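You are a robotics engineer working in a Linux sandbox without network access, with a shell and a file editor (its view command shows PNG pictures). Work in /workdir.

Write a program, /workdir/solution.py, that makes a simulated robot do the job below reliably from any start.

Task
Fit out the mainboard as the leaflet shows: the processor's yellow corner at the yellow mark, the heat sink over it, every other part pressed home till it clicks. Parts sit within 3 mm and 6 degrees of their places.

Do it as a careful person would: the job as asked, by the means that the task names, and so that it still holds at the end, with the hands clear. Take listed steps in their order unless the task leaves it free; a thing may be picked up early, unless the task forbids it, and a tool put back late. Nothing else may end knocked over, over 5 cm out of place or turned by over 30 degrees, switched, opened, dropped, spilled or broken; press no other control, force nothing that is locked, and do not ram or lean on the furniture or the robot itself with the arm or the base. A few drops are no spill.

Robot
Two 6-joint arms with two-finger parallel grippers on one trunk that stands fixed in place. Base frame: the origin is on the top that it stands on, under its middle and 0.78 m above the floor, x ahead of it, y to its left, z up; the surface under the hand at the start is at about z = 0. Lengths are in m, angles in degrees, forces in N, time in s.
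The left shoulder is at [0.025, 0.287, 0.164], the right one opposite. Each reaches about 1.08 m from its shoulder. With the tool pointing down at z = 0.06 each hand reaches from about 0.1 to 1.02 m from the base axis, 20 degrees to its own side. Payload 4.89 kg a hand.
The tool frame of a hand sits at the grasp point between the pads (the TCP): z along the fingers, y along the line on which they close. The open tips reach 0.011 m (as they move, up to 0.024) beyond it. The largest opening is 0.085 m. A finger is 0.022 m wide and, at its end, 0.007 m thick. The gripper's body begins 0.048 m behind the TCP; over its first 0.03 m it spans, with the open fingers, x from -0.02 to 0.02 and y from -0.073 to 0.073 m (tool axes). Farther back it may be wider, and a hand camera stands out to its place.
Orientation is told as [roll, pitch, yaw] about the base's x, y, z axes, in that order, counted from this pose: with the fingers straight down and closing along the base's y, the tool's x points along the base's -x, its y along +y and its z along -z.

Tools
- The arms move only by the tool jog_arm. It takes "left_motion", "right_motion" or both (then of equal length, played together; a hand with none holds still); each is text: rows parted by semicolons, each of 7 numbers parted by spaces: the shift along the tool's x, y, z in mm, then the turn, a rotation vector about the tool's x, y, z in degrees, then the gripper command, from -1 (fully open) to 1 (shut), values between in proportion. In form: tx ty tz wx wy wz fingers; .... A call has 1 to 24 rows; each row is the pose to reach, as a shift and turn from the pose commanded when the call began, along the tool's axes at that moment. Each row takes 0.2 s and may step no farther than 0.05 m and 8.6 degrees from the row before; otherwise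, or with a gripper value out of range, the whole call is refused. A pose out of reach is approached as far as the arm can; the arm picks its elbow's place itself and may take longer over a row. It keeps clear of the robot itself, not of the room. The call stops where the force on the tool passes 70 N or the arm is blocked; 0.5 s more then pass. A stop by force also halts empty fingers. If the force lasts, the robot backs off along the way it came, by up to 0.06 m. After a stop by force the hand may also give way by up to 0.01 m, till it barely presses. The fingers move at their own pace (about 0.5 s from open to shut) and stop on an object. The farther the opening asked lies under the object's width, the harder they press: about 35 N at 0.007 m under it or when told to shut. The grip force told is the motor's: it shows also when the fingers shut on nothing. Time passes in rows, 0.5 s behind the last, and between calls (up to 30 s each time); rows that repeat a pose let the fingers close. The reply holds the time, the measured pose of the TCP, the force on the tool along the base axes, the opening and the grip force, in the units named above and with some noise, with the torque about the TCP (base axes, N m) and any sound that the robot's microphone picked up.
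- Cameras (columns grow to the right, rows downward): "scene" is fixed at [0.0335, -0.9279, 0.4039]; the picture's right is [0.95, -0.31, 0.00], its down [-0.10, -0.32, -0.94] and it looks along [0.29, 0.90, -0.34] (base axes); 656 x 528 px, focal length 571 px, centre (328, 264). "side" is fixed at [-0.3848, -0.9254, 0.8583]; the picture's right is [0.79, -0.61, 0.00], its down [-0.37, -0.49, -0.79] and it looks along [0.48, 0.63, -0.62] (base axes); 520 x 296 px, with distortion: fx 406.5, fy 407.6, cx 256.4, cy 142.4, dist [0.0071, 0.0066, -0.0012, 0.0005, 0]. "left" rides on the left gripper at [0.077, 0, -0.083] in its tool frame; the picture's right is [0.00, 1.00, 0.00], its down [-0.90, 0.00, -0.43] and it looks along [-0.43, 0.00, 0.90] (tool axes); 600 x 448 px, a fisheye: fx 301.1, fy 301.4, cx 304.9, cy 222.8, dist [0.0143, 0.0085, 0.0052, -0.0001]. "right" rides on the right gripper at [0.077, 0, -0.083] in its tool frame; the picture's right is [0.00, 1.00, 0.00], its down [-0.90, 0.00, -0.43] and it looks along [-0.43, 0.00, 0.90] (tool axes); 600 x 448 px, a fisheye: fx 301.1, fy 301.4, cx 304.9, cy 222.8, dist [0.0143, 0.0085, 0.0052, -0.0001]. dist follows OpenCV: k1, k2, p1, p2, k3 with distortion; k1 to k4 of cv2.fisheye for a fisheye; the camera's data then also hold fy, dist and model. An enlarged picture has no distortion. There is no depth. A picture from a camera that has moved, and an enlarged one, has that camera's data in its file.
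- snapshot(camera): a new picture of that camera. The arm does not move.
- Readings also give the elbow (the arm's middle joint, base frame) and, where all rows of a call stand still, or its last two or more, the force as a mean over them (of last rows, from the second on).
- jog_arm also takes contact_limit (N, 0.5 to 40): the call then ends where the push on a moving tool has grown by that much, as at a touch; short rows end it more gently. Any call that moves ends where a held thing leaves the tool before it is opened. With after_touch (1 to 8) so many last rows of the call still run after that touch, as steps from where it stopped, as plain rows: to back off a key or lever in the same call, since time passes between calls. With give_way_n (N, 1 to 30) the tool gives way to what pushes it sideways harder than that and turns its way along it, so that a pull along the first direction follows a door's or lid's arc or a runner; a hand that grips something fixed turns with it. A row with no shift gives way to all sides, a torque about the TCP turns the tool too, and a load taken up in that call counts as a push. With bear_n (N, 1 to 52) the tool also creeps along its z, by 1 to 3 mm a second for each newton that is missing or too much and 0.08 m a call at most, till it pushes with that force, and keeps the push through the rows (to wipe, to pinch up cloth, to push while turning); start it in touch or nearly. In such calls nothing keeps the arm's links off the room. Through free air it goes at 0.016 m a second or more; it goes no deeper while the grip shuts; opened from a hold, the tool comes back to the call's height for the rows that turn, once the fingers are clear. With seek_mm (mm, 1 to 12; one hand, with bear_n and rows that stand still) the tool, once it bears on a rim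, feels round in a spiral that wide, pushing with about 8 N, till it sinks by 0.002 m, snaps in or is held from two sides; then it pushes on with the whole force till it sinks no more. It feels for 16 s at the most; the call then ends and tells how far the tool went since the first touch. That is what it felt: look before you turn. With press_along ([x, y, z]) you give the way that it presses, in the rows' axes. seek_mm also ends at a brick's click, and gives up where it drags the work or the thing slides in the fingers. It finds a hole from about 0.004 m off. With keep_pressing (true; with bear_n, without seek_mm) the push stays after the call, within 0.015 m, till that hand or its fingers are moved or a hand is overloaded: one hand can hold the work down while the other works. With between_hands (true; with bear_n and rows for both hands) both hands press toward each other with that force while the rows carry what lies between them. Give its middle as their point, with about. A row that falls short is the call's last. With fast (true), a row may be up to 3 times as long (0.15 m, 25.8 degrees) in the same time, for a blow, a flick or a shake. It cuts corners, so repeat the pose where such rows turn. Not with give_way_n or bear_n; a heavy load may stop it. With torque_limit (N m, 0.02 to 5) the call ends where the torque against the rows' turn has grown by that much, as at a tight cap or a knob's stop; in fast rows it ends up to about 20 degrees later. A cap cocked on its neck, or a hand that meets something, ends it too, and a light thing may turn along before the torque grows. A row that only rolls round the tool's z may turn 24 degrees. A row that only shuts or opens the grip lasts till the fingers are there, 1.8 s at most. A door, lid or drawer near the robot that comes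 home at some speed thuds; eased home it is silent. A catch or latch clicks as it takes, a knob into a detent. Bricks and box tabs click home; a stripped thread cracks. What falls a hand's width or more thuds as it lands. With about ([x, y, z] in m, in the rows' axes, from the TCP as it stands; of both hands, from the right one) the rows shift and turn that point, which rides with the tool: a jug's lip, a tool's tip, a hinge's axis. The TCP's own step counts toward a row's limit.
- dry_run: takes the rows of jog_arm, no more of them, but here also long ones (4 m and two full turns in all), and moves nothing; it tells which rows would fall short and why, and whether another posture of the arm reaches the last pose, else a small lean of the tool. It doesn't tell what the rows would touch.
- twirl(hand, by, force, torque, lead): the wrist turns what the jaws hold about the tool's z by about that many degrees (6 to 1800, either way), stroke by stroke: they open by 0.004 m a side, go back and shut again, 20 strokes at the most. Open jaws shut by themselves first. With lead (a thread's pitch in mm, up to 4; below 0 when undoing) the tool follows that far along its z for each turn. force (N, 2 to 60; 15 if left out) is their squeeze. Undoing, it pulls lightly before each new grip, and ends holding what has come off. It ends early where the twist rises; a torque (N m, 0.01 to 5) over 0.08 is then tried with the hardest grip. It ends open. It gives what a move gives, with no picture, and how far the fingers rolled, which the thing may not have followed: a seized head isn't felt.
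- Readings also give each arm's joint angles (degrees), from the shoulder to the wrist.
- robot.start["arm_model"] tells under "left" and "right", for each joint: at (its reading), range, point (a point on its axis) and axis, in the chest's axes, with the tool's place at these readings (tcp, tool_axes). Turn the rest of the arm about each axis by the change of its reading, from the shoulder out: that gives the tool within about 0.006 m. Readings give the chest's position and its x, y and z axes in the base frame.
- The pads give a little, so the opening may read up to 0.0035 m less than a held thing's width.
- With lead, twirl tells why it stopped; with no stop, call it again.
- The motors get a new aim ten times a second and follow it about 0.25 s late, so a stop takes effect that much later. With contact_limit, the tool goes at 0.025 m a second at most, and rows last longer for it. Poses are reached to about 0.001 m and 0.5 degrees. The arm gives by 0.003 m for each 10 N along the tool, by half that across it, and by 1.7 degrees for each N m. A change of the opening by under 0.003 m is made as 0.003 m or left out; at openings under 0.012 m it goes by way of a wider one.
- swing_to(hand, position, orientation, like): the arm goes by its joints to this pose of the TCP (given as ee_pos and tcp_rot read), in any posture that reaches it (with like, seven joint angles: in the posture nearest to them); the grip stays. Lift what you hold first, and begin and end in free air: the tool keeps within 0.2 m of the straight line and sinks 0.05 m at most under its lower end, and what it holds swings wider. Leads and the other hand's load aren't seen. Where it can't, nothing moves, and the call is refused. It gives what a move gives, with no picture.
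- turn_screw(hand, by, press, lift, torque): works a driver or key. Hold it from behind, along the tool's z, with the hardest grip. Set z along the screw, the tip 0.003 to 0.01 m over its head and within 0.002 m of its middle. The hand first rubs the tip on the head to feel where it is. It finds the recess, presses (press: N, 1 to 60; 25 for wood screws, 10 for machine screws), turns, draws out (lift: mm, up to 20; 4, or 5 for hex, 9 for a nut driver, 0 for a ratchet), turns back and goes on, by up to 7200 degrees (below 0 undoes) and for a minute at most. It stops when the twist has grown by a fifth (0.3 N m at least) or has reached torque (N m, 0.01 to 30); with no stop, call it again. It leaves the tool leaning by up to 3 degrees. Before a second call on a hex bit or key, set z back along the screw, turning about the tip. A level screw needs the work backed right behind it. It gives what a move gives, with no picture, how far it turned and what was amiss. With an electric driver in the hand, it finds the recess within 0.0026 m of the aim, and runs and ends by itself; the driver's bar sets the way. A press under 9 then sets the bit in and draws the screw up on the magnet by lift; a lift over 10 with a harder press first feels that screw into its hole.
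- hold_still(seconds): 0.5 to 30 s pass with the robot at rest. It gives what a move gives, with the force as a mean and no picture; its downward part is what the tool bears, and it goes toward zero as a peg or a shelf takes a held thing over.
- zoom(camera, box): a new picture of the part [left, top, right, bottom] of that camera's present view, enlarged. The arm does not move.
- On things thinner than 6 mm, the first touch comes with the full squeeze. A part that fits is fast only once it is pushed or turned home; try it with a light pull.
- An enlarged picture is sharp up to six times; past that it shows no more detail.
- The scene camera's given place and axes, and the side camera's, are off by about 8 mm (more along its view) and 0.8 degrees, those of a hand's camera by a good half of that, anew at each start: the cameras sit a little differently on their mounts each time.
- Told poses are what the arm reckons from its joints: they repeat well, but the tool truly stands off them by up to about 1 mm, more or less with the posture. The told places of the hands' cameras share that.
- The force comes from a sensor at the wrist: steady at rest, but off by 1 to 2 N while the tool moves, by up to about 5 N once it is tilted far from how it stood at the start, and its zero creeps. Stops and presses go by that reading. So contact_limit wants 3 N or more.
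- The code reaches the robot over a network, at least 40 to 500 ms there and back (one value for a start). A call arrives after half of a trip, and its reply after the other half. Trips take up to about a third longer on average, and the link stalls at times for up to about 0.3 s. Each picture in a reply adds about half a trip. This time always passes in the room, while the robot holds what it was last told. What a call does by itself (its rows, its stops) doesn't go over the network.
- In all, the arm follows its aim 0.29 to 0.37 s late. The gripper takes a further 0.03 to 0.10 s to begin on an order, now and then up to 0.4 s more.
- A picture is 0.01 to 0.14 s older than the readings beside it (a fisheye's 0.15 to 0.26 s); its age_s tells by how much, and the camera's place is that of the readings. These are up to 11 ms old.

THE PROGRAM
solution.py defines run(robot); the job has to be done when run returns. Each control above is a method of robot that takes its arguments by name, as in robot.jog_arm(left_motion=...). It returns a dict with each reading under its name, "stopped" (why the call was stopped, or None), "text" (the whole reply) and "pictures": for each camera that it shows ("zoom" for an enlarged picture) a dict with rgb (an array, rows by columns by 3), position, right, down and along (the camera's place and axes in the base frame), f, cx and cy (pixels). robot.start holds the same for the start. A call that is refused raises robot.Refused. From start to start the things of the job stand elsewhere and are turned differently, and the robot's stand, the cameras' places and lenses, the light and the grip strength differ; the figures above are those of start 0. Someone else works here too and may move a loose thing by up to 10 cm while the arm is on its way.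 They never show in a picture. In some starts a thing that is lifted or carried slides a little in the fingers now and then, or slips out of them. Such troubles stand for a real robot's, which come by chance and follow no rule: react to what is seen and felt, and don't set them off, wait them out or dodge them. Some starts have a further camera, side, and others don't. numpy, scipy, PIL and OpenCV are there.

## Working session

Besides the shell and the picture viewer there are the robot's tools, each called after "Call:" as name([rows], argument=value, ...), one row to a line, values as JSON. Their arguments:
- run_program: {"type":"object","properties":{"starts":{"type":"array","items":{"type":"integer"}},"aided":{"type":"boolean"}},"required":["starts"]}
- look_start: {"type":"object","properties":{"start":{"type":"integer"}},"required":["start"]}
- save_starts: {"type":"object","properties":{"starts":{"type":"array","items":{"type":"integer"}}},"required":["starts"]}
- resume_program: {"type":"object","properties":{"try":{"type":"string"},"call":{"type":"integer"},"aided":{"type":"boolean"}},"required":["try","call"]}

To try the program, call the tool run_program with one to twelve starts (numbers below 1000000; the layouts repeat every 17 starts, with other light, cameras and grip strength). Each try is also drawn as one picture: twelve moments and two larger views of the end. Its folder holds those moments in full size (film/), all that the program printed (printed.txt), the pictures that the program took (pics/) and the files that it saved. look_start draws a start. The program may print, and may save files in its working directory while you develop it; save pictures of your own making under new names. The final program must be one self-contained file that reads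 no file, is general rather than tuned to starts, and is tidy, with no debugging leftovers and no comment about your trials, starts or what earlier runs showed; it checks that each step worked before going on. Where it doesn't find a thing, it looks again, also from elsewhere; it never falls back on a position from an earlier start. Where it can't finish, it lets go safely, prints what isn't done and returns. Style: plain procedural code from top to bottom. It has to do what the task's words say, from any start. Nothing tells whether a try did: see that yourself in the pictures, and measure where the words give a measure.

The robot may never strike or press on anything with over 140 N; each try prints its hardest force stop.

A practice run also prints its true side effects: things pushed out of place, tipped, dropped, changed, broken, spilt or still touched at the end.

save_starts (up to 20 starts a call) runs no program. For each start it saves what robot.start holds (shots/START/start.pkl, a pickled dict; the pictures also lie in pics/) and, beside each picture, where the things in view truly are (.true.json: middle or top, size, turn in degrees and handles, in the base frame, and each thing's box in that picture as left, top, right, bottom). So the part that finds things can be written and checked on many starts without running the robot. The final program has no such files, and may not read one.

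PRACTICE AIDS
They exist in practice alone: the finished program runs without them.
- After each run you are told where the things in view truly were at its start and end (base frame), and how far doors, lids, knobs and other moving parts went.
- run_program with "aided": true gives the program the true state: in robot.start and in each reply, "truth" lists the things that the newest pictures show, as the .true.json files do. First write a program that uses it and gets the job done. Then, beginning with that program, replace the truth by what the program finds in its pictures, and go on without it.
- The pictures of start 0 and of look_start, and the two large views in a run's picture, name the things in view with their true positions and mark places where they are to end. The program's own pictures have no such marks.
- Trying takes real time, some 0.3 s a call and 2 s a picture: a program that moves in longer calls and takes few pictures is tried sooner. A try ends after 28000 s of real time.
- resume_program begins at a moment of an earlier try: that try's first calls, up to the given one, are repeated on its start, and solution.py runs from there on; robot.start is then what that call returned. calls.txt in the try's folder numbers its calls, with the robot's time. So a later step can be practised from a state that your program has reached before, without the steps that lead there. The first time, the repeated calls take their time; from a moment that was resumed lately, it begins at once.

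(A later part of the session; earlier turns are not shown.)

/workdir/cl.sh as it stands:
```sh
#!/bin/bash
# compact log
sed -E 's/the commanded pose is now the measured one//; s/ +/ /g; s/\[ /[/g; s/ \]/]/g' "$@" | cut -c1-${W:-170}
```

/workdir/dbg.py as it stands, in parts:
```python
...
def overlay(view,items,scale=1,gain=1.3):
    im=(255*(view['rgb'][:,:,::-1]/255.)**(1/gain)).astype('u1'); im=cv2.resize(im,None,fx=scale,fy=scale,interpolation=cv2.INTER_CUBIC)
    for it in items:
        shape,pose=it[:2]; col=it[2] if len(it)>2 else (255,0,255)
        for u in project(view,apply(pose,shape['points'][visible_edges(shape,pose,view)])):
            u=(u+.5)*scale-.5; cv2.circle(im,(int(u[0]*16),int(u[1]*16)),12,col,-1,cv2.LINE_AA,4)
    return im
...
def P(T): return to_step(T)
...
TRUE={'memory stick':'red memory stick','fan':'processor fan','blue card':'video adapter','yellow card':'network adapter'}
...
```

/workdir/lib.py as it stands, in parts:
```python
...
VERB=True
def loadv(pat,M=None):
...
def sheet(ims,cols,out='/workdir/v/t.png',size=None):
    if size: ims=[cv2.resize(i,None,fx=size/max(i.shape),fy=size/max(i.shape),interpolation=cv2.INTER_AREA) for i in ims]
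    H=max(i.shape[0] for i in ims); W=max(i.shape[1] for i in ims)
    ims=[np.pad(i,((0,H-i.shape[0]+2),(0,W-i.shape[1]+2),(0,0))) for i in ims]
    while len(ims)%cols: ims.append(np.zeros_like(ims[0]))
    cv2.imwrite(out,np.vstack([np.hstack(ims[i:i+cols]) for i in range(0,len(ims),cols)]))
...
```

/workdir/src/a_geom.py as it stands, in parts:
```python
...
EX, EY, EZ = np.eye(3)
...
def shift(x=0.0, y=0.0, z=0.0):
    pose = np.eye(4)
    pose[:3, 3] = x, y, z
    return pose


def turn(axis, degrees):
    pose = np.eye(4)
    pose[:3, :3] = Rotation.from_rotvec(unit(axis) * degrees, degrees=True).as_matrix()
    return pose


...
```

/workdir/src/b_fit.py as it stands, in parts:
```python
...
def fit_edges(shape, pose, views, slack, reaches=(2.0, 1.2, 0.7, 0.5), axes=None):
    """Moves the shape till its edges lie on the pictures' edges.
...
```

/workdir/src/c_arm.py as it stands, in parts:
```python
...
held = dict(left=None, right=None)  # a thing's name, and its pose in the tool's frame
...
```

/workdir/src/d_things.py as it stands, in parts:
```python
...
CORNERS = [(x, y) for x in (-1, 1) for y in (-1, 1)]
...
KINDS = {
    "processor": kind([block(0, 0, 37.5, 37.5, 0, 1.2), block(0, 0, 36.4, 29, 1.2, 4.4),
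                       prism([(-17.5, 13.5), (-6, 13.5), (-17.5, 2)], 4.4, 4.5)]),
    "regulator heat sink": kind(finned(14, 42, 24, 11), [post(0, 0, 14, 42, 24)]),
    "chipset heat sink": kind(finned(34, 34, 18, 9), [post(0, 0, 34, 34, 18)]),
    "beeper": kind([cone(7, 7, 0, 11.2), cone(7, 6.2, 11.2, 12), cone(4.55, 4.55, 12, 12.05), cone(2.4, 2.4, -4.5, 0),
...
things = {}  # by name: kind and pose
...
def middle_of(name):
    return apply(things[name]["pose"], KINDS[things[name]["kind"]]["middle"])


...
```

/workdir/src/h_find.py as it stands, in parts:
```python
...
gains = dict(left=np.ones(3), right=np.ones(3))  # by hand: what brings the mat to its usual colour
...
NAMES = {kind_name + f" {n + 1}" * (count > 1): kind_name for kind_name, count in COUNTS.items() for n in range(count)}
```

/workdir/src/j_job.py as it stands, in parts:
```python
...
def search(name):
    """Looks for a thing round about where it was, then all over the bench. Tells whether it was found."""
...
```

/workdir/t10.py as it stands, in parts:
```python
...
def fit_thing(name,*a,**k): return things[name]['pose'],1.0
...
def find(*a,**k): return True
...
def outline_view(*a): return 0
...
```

View /workdir/v/g.png

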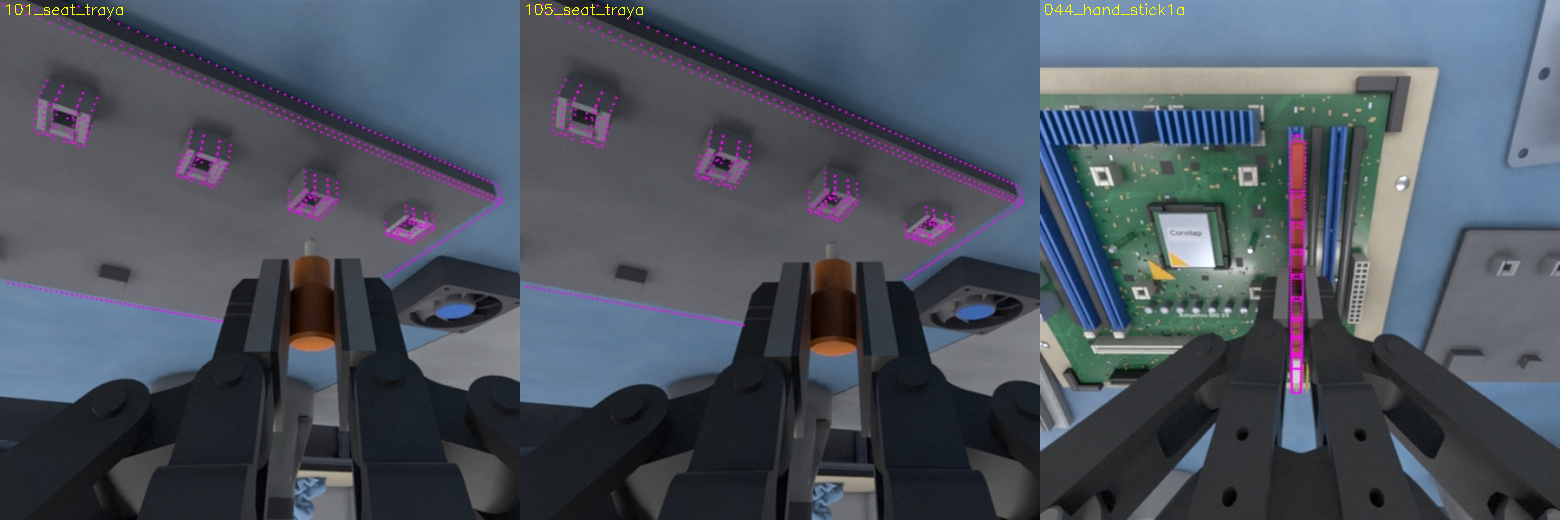

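```bash
cd /workdir && cat > t13.py <<'EOF'
"""fixture presence benchmark"""
exec(open('lib.py').read()); VERB=False
rng=np.random.default_rng(0); rows=[]
def test(fx,v):
    pose,score=fit_thing(fx,[v],(0.7,0.7,0.4,0.1,0.1,0.2),shift(*v['subject'].mean(0)),reaches=(1.5,1.0,0.7,0.5))
    sh=KINDS[NAMES[fx]]['shape']
    base=np.mean([fit_edges(sh,pose@shift(1.8*x,1.8*y),[v],(0,)*6,(0.5,))[1] for x,y in CORNERS])
    return score,base
for f in sorted(glob.glob('runs/018_*/*_seat_*.pkl')+glob.glob('runs/022_*/*_seat_*.pkl')):
    if 'board' in f and rng.random()<.75: continue
    v=loadv(f)[0]; things.clear(); things.update(v['things']); held.update(v['held']); fx=v['name']
    a=test(fx,v); T=things[fx]['pose']; out=[]
    for k in range(2):
        d=rng.uniform(15,60); an=rng.uniform(0,6.28); things[fx]['pose']=shift(d*np.cos(an),d*np.sin(an))@T@turn(EZ,rng.uniform(-10,10)*k); out.append(test(fx,v))
    rows.append((fx,f[5:28],a,out))
for fx in {r[0] for r in rows}:
    R=[r for r in rows if r[0]==fx]; print(fx,len(R))
    print('  true',[(r[1][:14],round(float(r[2][0]),2),round(float(r[2][0]/r[2][1]),1)) for r in sorted(R,key=lambda r:r[2][0]/r[2][1])[:5]])
    print('  true low',[(round(float(r[2][0]),2),round(float(r[2][0]/r[2][1]),1)) for r in sorted(R,key=lambda r:r[2][0])[:5]])
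    M=[o for r in R for o in r[3]]
    print('  moved',[(round(float(o[0]),2),round(float(o[0]/(o[1]+1e-9)),1)) for o in sorted(M,key=lambda o:-o[0]/(o[1]+1e-9))[:6]],'max',[round(float(x),2) for x in sorted([o[0] for o in M])[-4:]])
EOF
python3 t13.py
```

```text
Traceback (most recent call last):
  File "/workdir/t13.py", line 12, in <module>
    a=test(fx,v); T=things[fx]['pose']; out=[]
  File "/workdir/t13.py", line 5, in test
    pose,score=fit_thing(fx,[v],(0.7,0.7,0.4,0.1,0.1,0.2),shift(*v['subject'].mean(0)),reaches=(1.5,1.0,0.7,0.5))
                                                                 ~^^^^^^^^^^^
KeyError: 'subject'
```

```bash
cd /workdir && grep -h "_hand_" runs/018_*/log.txt runs/02[012]_*/log.txt runs/014*/log.txt runs/016*/log.txt| python3 -c "
import sys,re
n=0
for l in sys.stdin:
    m=re.search(r'before TRUE- \[(.*?)\] tilt (\d+)',l)
    if m:
        n+=1; e=[float(x) for x in m.group(1).split()]
        if max(map(abs,e))>2.2: print(re.sub(' +',' ',l.strip())[:170])
print(n)"; grep -c "_hand_" runs/018_*/log.txt runs/02[012]_*/log.txt | tr '\n' ' '; grep -B2 -A3 "_hand_stick" runs/014_start*/log.txt | grep -E "_hand_" | ./cl.sh | head
```

```text
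[1138] 137_hand_pin3 moved [-0.2 -0.2 0. -1. 0.9 -0. ] score 0.72 TRUE- [0.9 0.4 2.9] tilt 3 before TRUE- [0.7 0.3 3. ] tilt 3
[1152] 114_hand_stick4 moved [-0.1 0. -0.1 -0. -0.1 0. ] score 0.53 TRUE- [-2.2 -0.4 0.5] tilt 0 before TRUE- [-2.3 -0.4 0.4] tilt 0
[161] 013_hand_regulator1 moved [-0.1 0.6 -0.1 0. -0. 0.1] score 0.52 TRUE- [-0.2 2. -0.8] tilt 4 before TRUE- [-0.2 2.5 -0.9] tilt 4
[565] 044_hand_stick1 moved [-0.1 0. 0. -0. 0.1 0. ] score 0.37 TRUE- [-0.8 -0.4 -4.9] tilt 0 before TRUE- [-1. -0.4 -4.9] tilt 0
[593] 046_hand_stick1 moved [ 0.1 0. -0. -0. -0.4 0. ] score 0.41 TRUE- [-1.3 -0.2 -4. ] tilt 0 before TRUE- [-1.2 -0.2 -4. ] tilt 0
[612] 048_hand_stick1 moved [-0.2 0. 0. 0.1 0.6 0. ] score 0.35 TRUE- [-0.6 0.5 -7.8] tilt 1 before TRUE- [-0.8 0.5 -7.8] tilt 1
[636] 050_hand_stick1 moved [ 0.1 -0. 0. 0. 0. -0. ] score 0.37 TRUE- [-0.3 -0.1 -6.8] tilt 1 before TRUE- [-0.2 -0.1 -6.8] tilt 1
[701] 056_hand_stick2 moved [-0.5 0. -0.3 -0. 1.4 0.1] score 0.39 TRUE- [-0.8 -0.3 -2.6] tilt 1 before TRUE- [-1.3 -0.3 -2.9] tilt 1
204
runs/018_start0/log.txt:36 runs/018_start1/log.txt:38 runs/018_start2/log.txt:33 runs/018_start8/log.txt:34 runs/020_start0/log.txt:2 runs/020_start1/log.txt:4 runs/020_start2/log.txt:3 runs/020_start7/log.txt:1 runs/021_start3/log.txt:4 runs/021_start4/log.txt:4 runs/021_start5/log.txt:5 runs/021_start6/log.txt:6 runs/022_start3/log.txt:12 runs/022_start4/log.txt:29 runs/022_start5/log.txt:20 runs/022_start6/log.txt:40 runs/014_start1/log.txt:[592] 091_hand_stick1 moved [-0.3 -0. -0.1 -0. 0.6 0.1] score 0.61
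runs/014_start1/log.txt:[627] 096_hand_stick2 moved [-0.2 -0. -0.1 -0. 0.6 0.1] score 0.59
runs/014_start1/log.txt:[657] 101_hand_stick2 moved [0. -0. 0. -0. 0.2 0.1] score 0.59
runs/014_start1/log.txt:[754] 109_hand_stick4 moved [-0.1 0. -0. 0. 0.1 0.1] score 0.59
runs/014_start1/log.txt:[791] 113_hand_stick3 moved [-0.1 -0.1 0. -0.1 0.2 0.1] score 0.62
runs/014_start1/log.txt:[828] 116_hand_stick3 moved [0.2 0.1 -0.1 0.5 -0.6 0.] score 0.48
runs/014_start1/log.txt:[928] 125_hand_stick3 moved [-0. 0. 0.1 -0. 0. 0.1] score 0.60
runs/014_start1/log.txt:[965] 128_hand_stick3 moved [-0.3 -0.3 0.2 -0.8 0.8 0.1] score 0.67
runs/014_start2/log.txt:[615] 088_hand_stick1 moved [-0.2 0. -0. 0. 0.4 0.] score 0.63
runs/014_start2/log.txt:[664] 093_hand_stick2 moved [1.8 0.2 -2.8 0. -7.3 -0.4] score 0.52
```

```bash
cd /workdir && sed -i "s/shift(\*v\['subject'\].mean(0))/shift(*on_level(v,np.array([300.,300]),15))/" t13.py && python3 t13.py; ./cl.sh runs/022_start5/log.txt | sed -n '/056_hand/,/DONE/p' | grep -v " press "
```

```text
holder 11
  true [('018_start8/195', 0.06, 0.8), ('018_start8/193', 0.1, 1.3), ('018_start8/191', 0.1, 1.6), ('018_start2/162', 0.15, 2.4), ('018_start0/223', 0.52, 2.5)]
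  true low [(0.06, 0.8), (0.1, 1.3), (0.1, 1.6), (0.15, 2.4), (0.23, 3.4)]
  moved [(0.1, 2.7), (0.09, 2.3), (0.1, 2.1), (0.22, 1.9), (0.1, 1.8), (0.11, 1.8)] max [0.13, 0.14, 0.22, 0.24]
tray 36
  true [('022_start4/105', 0.15, 1.0), ('022_start4/027', 0.32, 1.4), ('022_start4/101', 0.19, 1.4), ('022_start6/040', 0.33, 1.5), ('022_start3/030', 0.36, 1.6)]
  true low [(0.15, 1.0), (0.19, 1.4), (0.23, 1.6), (0.26, 1.7), (0.32, 1.4)]
  moved [(0.2, 3.4), (0.22, 2.8), (0.07, 2.7), (0.15, 2.0), (0.06, 2.0), (0.13, 1.9)] max [0.15, 0.15, 0.2, 0.22]
board 18
  true [('018_start8/076', 0.29, 1.2), ('022_start4/128', 0.43, 1.4), ('022_start3/004', 0.43, 1.5), ('022_start4/004', 0.48, 1.8), ('018_start0/196', 0.57, 1.8)]
  true low [(0.29, 1.2), (0.43, 1.4), (0.43, 1.5), (0.48, 1.8), (0.54, 2.4)]
  moved [(0.31, 1.3), (0.18, 1.2), (0.26, 1.2), (0.25, 1.2), (0.15, 1.2), (0.29, 1.2)] max [0.25, 0.26, 0.29, 0.31]
round heat sink 30
  true [('018_start1/130', 0.72, 3.2), ('018_start8/129', 0.75, 3.2), ('018_start8/161', 0.61, 3.3), ('022_start4/112', 0.74, 3.4), ('018_start0/154', 0.74, 3.4)]
  true low [(0.53, 4.1), (0.54, 3.7), (0.54, 3.5), (0.59, 3.6), (0.61, 3.3)]
  moved [(0.47, 2.3), (0.3, 1.8), (0.22, 1.6), (0.2, 1.4), (0.22, 1.3), (0.27, 1.3)] max [0.3, 0.3, 0.33, 0.47]
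rack 5
  true [('022_start5/051', 0.28, 1.4), ('022_start5/078', 0.09, 1.7), ('022_start5/076', 0.09, 1.8), ('022_start5/074', 0.08, 2.3), ('022_start5/049', 0.39, 2.7)]
  true low [(0.08, 2.3), (0.09, 1.8), (0.09, 1.7), (0.28, 1.4), (0.39, 2.7)]
  moved [(0.05, 1.6), (0.11, 1.1), (0.02, 1.1), (0.09, 1.0), (0.06, 1.0), (0.09, 1.0)] max [0.09, 0.09, 0.11, 0.12]
[701] 056_hand_stick2 moved [-0.5 0. -0.3 -0. 1.4 0.1] score 0.39 TRUE- [-0.8 -0.3 -2.6] tilt 1 before TRUE- [-1.3 -0.3 -2.9] tilt 1
[701] 057_seat_board moved [0.1 -0.2 -0.1 0. -0. -0.] score 0.50
[706] touch [389.8 -166.3 69.7] F [0. -0.6 -0.4] w 5.3 touch [-0.2 0.2 8.5 0.2 -0.1 0.1]
[708] light [389.9 -166.5 68.6] F [-2.5 -0.9 8.5] w 5.3 [0. -0.1 7.4 0.1 -0.2 0.1]
[725] sought [390. -165.3 67.] F [-7.4 -0.5 7.4] w 5.9 [0.4 0.3 5.8 -0.9 -0.6 -2.]
[725] TEXT: left joints allow a turn about the tool's z of: [220.0, -120.0] | the left tool went since the first touch: [-0.0002, 0.0008, -0.0017] | head pan, tilt: [-13.
[727] pressed [391. -164.9 61.6] F [-6.2 0.9 29.9] w 5.6 heard: snap [2. 0.2 0.5 -1.4 -1.3 -1.5]
[730] open [391. -164.8 61.6] F [-0.3 0.3 0.2] w 16.1 
[732] !! jog left fell short [] [389. -163. 93.] []
[740] 058_seated_stick2 moved [-0.2 0. -1. 0.9 1.3 1.2] score 0.63 TRUE- [-1.7 -0.4 0.6] tilt 1
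[740] note offset [1.43 0.58 -0.54 -0.51 -0.02 -0.25]
[740] note DONE memory stick
```

```bash
cd /workdir && cat > q7.py <<'EOF'
exec(open('lib.py').read()); VERB=False
vs=loadv('runs/022_start5/084_close_rack?.pkl'); name='rack'; things.update(vs[0]['things']); gains.update(vs[0]['gains'])
vs2=loadv('runs/022_start5/079_close_rack?.pkl'); things[name]=dict(vs2[0]['things'][name]); c=middle_of(name)
DEBUG=lambda tag,*a: print([(round(float(s),2),p[:2,3].round(0)) for s,p in sorted(a[1],key=lambda e:-e[0])[:3]]) if tag=='find' else 0
print(find(name,vs,c-200,c+200,0),P(things[name]['pose']))
ims=[]
for v in vs:
    o=outline_view(v,name); ims+=[overlay(v,[(KINDS[name]['shape'],things[name]['pose'])]),cv2.cvtColor((np.nan_to_num(o['outline'],nan=.5)*255).astype('u1'),cv2.COLOR_GRAY2BGR)]
sheet(ims,4,size=400)
EOF
python3 q7.py
```

```text
[(0.44, array([298.,  25.])), (0.44, array([298.,  25.])), (0.43, array([298.,  25.]))]
True [297.7   25.21   0.     0.    -0.     5.16]
```

```bash
cd /workdir && ls && wc -l src/*.py
```

```text
__pycache__
a1.py
a2.py
a3.py
a4.py
ba.py
bak
base.py
cache.pk
cal_left_1.npy
cal_right_1.npy
cl.sh
dbg.py
dev.py
e1.py
e2.py
e3.py
e4.py
e5.py
e6.py
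ed.py
grid.py
lib.py
m1.py
m2.py
m3.py
meas.py
mk.sh
mkcache.py
mock.py
mont.py
noroute.pk
p1.py
par.sh
pics
probe2.pk
probe3.pk
q1.py
q2.py
q3.py
q4.py
q5.py
q6.py
q7.py
runs
s1.py
shots
show.sh
solution.py
src
start0
sumlog.py
sweep.py
t1.py
t10.py
t11.py
t12.py
t13.py
t2.py
t3.py
t4.py
t5.py
t6.py
t7.py
t8.py
t9.py
v
x1.py
x2.py
x_common.py
xcache.py
xdrop.py
   137 src/a_geom.py
   113 src/b_fit.py
   236 src/c_arm.py
   150 src/d_things.py
   136 src/e_move.py
    98 src/f_look.py
   236 src/g_plan.py
   115 src/h_calib.py
   326 src/h_find.py
   277 src/i_handle.py
   310 src/j_job.py
  2134 total
```

```bash
cd /workdir && cat src/a_geom.py src/b_fit.py
```

```text
"""Fits out the mainboard as its leaflet shows.

Lengths are in mm, angles in degrees, poses are 4 x 4 matrices in the base frame.
"""
from functools import cache

import cv2
import numpy as np
from scipy.optimize import least_squares
from scipy.spatial import ConvexHull, cKDTree
from scipy.spatial.transform import Rotation

# ---------------------------------------------------------------- poses

EX, EY, EZ = np.eye(3)


def unit(v):
    v = np.asarray(v, float)
    return v / (np.linalg.norm(v, axis=-1, keepdims=True) + 1e-12)


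def shift(x=0.0, y=0.0, z=0.0):
    pose = np.eye(4)
    pose[:3, 3] = x, y, z
    return pose


def turn(axis, degrees):
    pose = np.eye(4)
    pose[:3, :3] = Rotation.from_rotvec(unit(axis) * degrees, degrees=True).as_matrix()
    return pose


def frame(origin, x_axis, z_axis):
    """The pose with this z axis, and its x axis as near to the given one as can be."""
    z = unit(z_axis)
    x = unit(x_axis - z * (z @ x_axis))
    pose = shift(*origin)
    pose[:3, :3] = np.column_stack([x, np.cross(z, x), z])
    return pose


def inverse(pose):
    back = np.eye(4)
    back[:3, :3] = pose[:3, :3].T
    back[:3, 3] = -pose[:3, :3].T @ pose[:3, 3]
    return back


def apply(pose, points):
    return np.asarray(points, float) @ pose[:3, :3].T + pose[:3, 3]


def from_step(step):
    """The pose for a shift (mm) and a rotation vector (degrees)."""
    pose = shift(*step[:3])
    pose[:3, :3] = Rotation.from_rotvec(step[3:], degrees=True).as_matrix()
    return pose


def to_step(pose):
    return np.r_[pose[:3, 3], Rotation.from_matrix(pose[:3, :3]).as_rotvec(degrees=True)]


def angle_between(a, b):
    return np.degrees(np.arccos(np.clip(unit(a) @ unit(b), -1, 1)))


def heading(v):
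    return np.degrees(np.arctan2(v[1], v[0]))


def wrapped(degrees, period=360.0):
    return (degrees + period / 2) % period - period / 2


# ---------------------------------------------------------------- shapes made of convex pieces


def box(x0, x1, y0, y1, z0, z1):
    return np.array([[x, y, z] for x in (x0, x1) for y in (y0, y1) for z in (z0, z1)], float)


def block(x, y, length, width, z0, z1):
    return box(x - length / 2, x + length / 2, y - width / 2, y + width / 2, z0, z1)


def cone(r0, r1, z0, z1, x=0.0, y=0.0, sides=24):
    a = np.arange(sides) * 2 * np.pi / sides
    return np.vstack([np.c_[x + r * np.cos(a), y + r * np.sin(a), np.full(sides, z)] for r, z in ((r0, z0), (r1, z1))])


def prism(outline, z0, z1):
    return np.array([[x, y, z] for x, y in outline for z in (z0, z1)], float)


def make_shape(pieces, spacing=1.0):
    """Lists each convex piece's planes, and points along its edges with the normals of the two faces there."""
    corners = np.vstack(pieces)
    planes, rows, first = [], [], 0
    for number, piece in enumerate(pieces):
        hull = ConvexHull(piece)
        planes.append(np.unique(hull.equations.round(5), axis=0))
        for a, neighbours in enumerate(hull.neighbors):
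            for k, b in enumerate(neighbours):
                n1, n2 = hull.equations[a, :3], hull.equations[b, :3]
                if b > a and n1 @ n2 < 0.9999:
                    i, j = np.delete(hull.simplices[a], k)
                    count = max(1, round(np.linalg.norm(piece[i] - piece[j]) / spacing))
                    rows += [[first + i, first + j, (n + 0.5) / count, number, *n1, *n2] for n in range(count)]
        first += len(piece)
    rows = np.array(rows)
    ends, share = rows[:, :2].astype(int), rows[:, 2:3]
    start, stop = corners[ends[:, 0]], corners[ends[:, 1]]
    return dict(pieces=pieces, corners=corners, planes=planes, ends=ends, share=share, piece=rows[:, 3].astype(int),
                points=start + share * (stop - start), along=unit(stop - start), n1=rows[:, 4:7], n2=rows[:, 7:10])


def entry_depth(planes, origins, rays):
    """How far along each ray it enters a convex piece; infinite where it misses."""
    slope = rays @ planes[:, :3].T
    height = origins @ planes[:, :3].T + planes[:, 3]
    t = -height / np.where(np.abs(slope) < 1e-9, 1e-9, slope)
    enter = np.where(slope < 0, t, -np.inf).max(axis=1)
    leave = np.where(slope > -1e-9, t, np.inf).min(axis=1)
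    return np.where((enter < leave) & (leave > 0), enter, np.inf)


def hidden(shape, pose, points, eye):
    """Which of these points the shape hides from the eye."""
    back = inverse(pose)
    points, eye = apply(back, points), apply(back, eye)
    blocked = np.zeros(len(points), bool)
    for planes in shape["planes"]:
        blocked |= entry_depth(planes, points, eye - points) < 1
    return blocked


# ---------------------------------------------------------------- pictures and fitting shapes to them


def project(view, points):
    q = apply(inverse(view["pose"]), points)
    flat = q[..., :2] / np.maximum(q[..., 2:], 1e-6)
    if "dist" in view:
        r = np.hypot(q[..., 0], q[..., 1])[..., None] + 1e-9
        theta = np.arctan2(r, q[..., 2:])
        flat = q[..., :2] / r * theta * np.polyval([*view["dist"][::-1], 1], theta ** 2)
    return flat * view["f"] + view["centre"]


def rays(view, pixels):
    """Directions, in the base frame, of the rays through these pixels of an enlarged picture."""
    flat = (np.asarray(pixels, float) - view["centre"]) / view["f"]
    return unit(np.concatenate([flat, np.ones(flat.shape[:-1] + (1,))], axis=-1)) @ view["pose"][:3, :3].T


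def on_level(view, pixels, z):
    eye, ray = view["pose"][:3, 3], rays(view, pixels)
    return eye + ray * (z - eye[2]) / ray[..., 2:]


def in_picture(view, pixels, margin=3):
    rows, columns = view["rgb"].shape[:2]
    return (pixels >= margin).all(axis=-1) & (pixels[..., 0] < columns - margin) & (pixels[..., 1] < rows - margin)


def sample(image, pixels):
    grid = pixels.reshape(pixels.shape[0], -1, 2).astype(np.float32)
    values = cv2.remap(image, grid, None, cv2.INTER_LINEAR, borderMode=cv2.BORDER_REPLICATE)
    return values.reshape(pixels.shape[:-1] + image.shape[2:])


def edge_image(view):
    """The picture on a scale on which edges between dark faces count too."""
    if "edges" not in view:
        view["edges"] = np.sqrt(cv2.GaussianBlur(view["rgb"].astype(np.float32), (0, 0), 0.9) + 8)
    return view["edges"]


def visible_edges(shape, pose, view):
    """Numbers of the shape's edge points that this picture shows."""
    eye = view["pose"][:3, 3]
    to_eye = unit(apply(inverse(pose), eye) - shape["points"])
    facing1, facing2 = (np.sum(shape[n] * to_eye, axis=1) for n in ("n1", "n2"))
    crease = (np.sum(shape["n1"] * shape["n2"], axis=1) < 0.8) & (facing1 > 0) & (facing2 > 0) & ("outline" not in view)
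    chosen = np.flatnonzero((crease | (facing1 * facing2 < 0)) & (np.abs(np.sum(shape["along"] * to_eye, axis=1)) < 0.97))
    chosen = chosen[in_picture(view, project(view, apply(pose, shape["points"][chosen])))]
    lifted = apply(pose, shape["points"][chosen] + 0.06 * unit(shape["n1"] + shape["n2"])[chosen])
    return chosen[~(hidden(shape, pose, lifted, eye) | behind(view["covers"], lifted, eye))]


def match_edges(shape, pose, view, chosen, reach):
    """Looks across each edge point, as far as reach, for the picture's edge.

    Gives the normal of the plane through the eye and the edge found, and how clear that edge is (0 to 1).
    """
    points = apply(pose, shape["points"][chosen])
    at = project(view, points)
    along = unit(project(view, points + 0.1 * shape["along"][chosen] @ pose[:3, :3].T) - at)
    across = np.c_[-along[:, 1], along[:, 0]]
    span = max(2.5, reach * view["f"] / np.median(np.linalg.norm(points - view["pose"][:3, 3], axis=1)))
    offsets = np.arange(-np.ceil(span) - 2, np.ceil(span) + 3)
    line = at[:, None] + offsets[:, None] * across[:, None]
    profile = sum(sample(edge_image(view), line + s * along[:, None]) for s in (-2, 0, 2)) / 3
    slope = np.linalg.norm(profile[:, 2:] - profile[:, :-2], axis=2) / 2
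    before, middle, after = slope[:, :-2], slope[:, 1:-1], slope[:, 2:]
    clear = np.where((middle >= before) & (middle > after), middle ** 2 / (middle ** 2 + 0.2 ** 2), 0)
    best = np.argmax(clear * np.exp(-(offsets[2:-2] / span) ** 2), axis=1)
    before, middle, after, clear = (a[np.arange(len(best)), best] for a in (before, middle, after, clear))
    fraction = np.clip(np.nan_to_num((before - after) / (2 * (before - 2 * middle + after) - 1e-9)), -0.5, 0.5)
    found = at + (offsets[2:-2][best] + fraction)[:, None] * across
    return unit(np.cross(rays(view, found), rays(view, found + along))), clear


def fit_edges(shape, pose, views, slack, reaches=(2.0, 1.2, 0.7, 0.5), axes=None):
    """Moves the shape till its edges lie on the pictures' edges.

    slack tells how far it may well be off: three shifts and three turns about the given axes (else its own).
    Gives the pose, and the share of its edges that the pictures bear out; those of a rare direction count for more.
    """
    axes = pose if axes is None else axes
    moved, score = np.zeros(6), 0.0
    stiffness = np.diag(1 / np.maximum(np.array(slack, float), 1e-3) ** 2)
    for reach in reaches:
        seen = []
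        for view in views:
            chosen = visible_edges(shape, pose, view)
            if len(chosen) > 3:
                seen.append((chosen, *match_edges(shape, pose, view, chosen, reach),
                             np.tile(view["pose"][:3, 3], (len(chosen), 1))))
        if not seen:
            return pose, 0.0
        chosen, normals, clear, eyes = (np.concatenate(column) for column in zip(*seen))
        way = np.abs(shape["along"][chosen]).argmax(axis=1)
        say = 1 / (np.bincount(way)[way] + 0.15 * len(way))
        say = clear * say / say.sum()
        for _ in range(5):
            points = apply(pose, shape["points"][chosen])
            miss = np.sum(normals * (points - eyes), axis=1)
            weight = say / (1 + (miss / (0.4 * reach)) ** 2) ** 2 * 300 * len(seen)
            local = normals @ axes[:3, :3]
            slopes = np.c_[local, np.radians(np.cross(apply(inverse(axes), points), local))]
            step = -np.linalg.solve(slopes.T @ (slopes * weight[:, None]) + stiffness,
                                    slopes.T @ (weight * miss) + stiffness @ moved)
            pose = axes @ from_step(step) @ inverse(axes) @ pose
            moved += step
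        score = say @ np.exp(-(miss / (0.7 * reach)) ** 2)
    return pose, score
```

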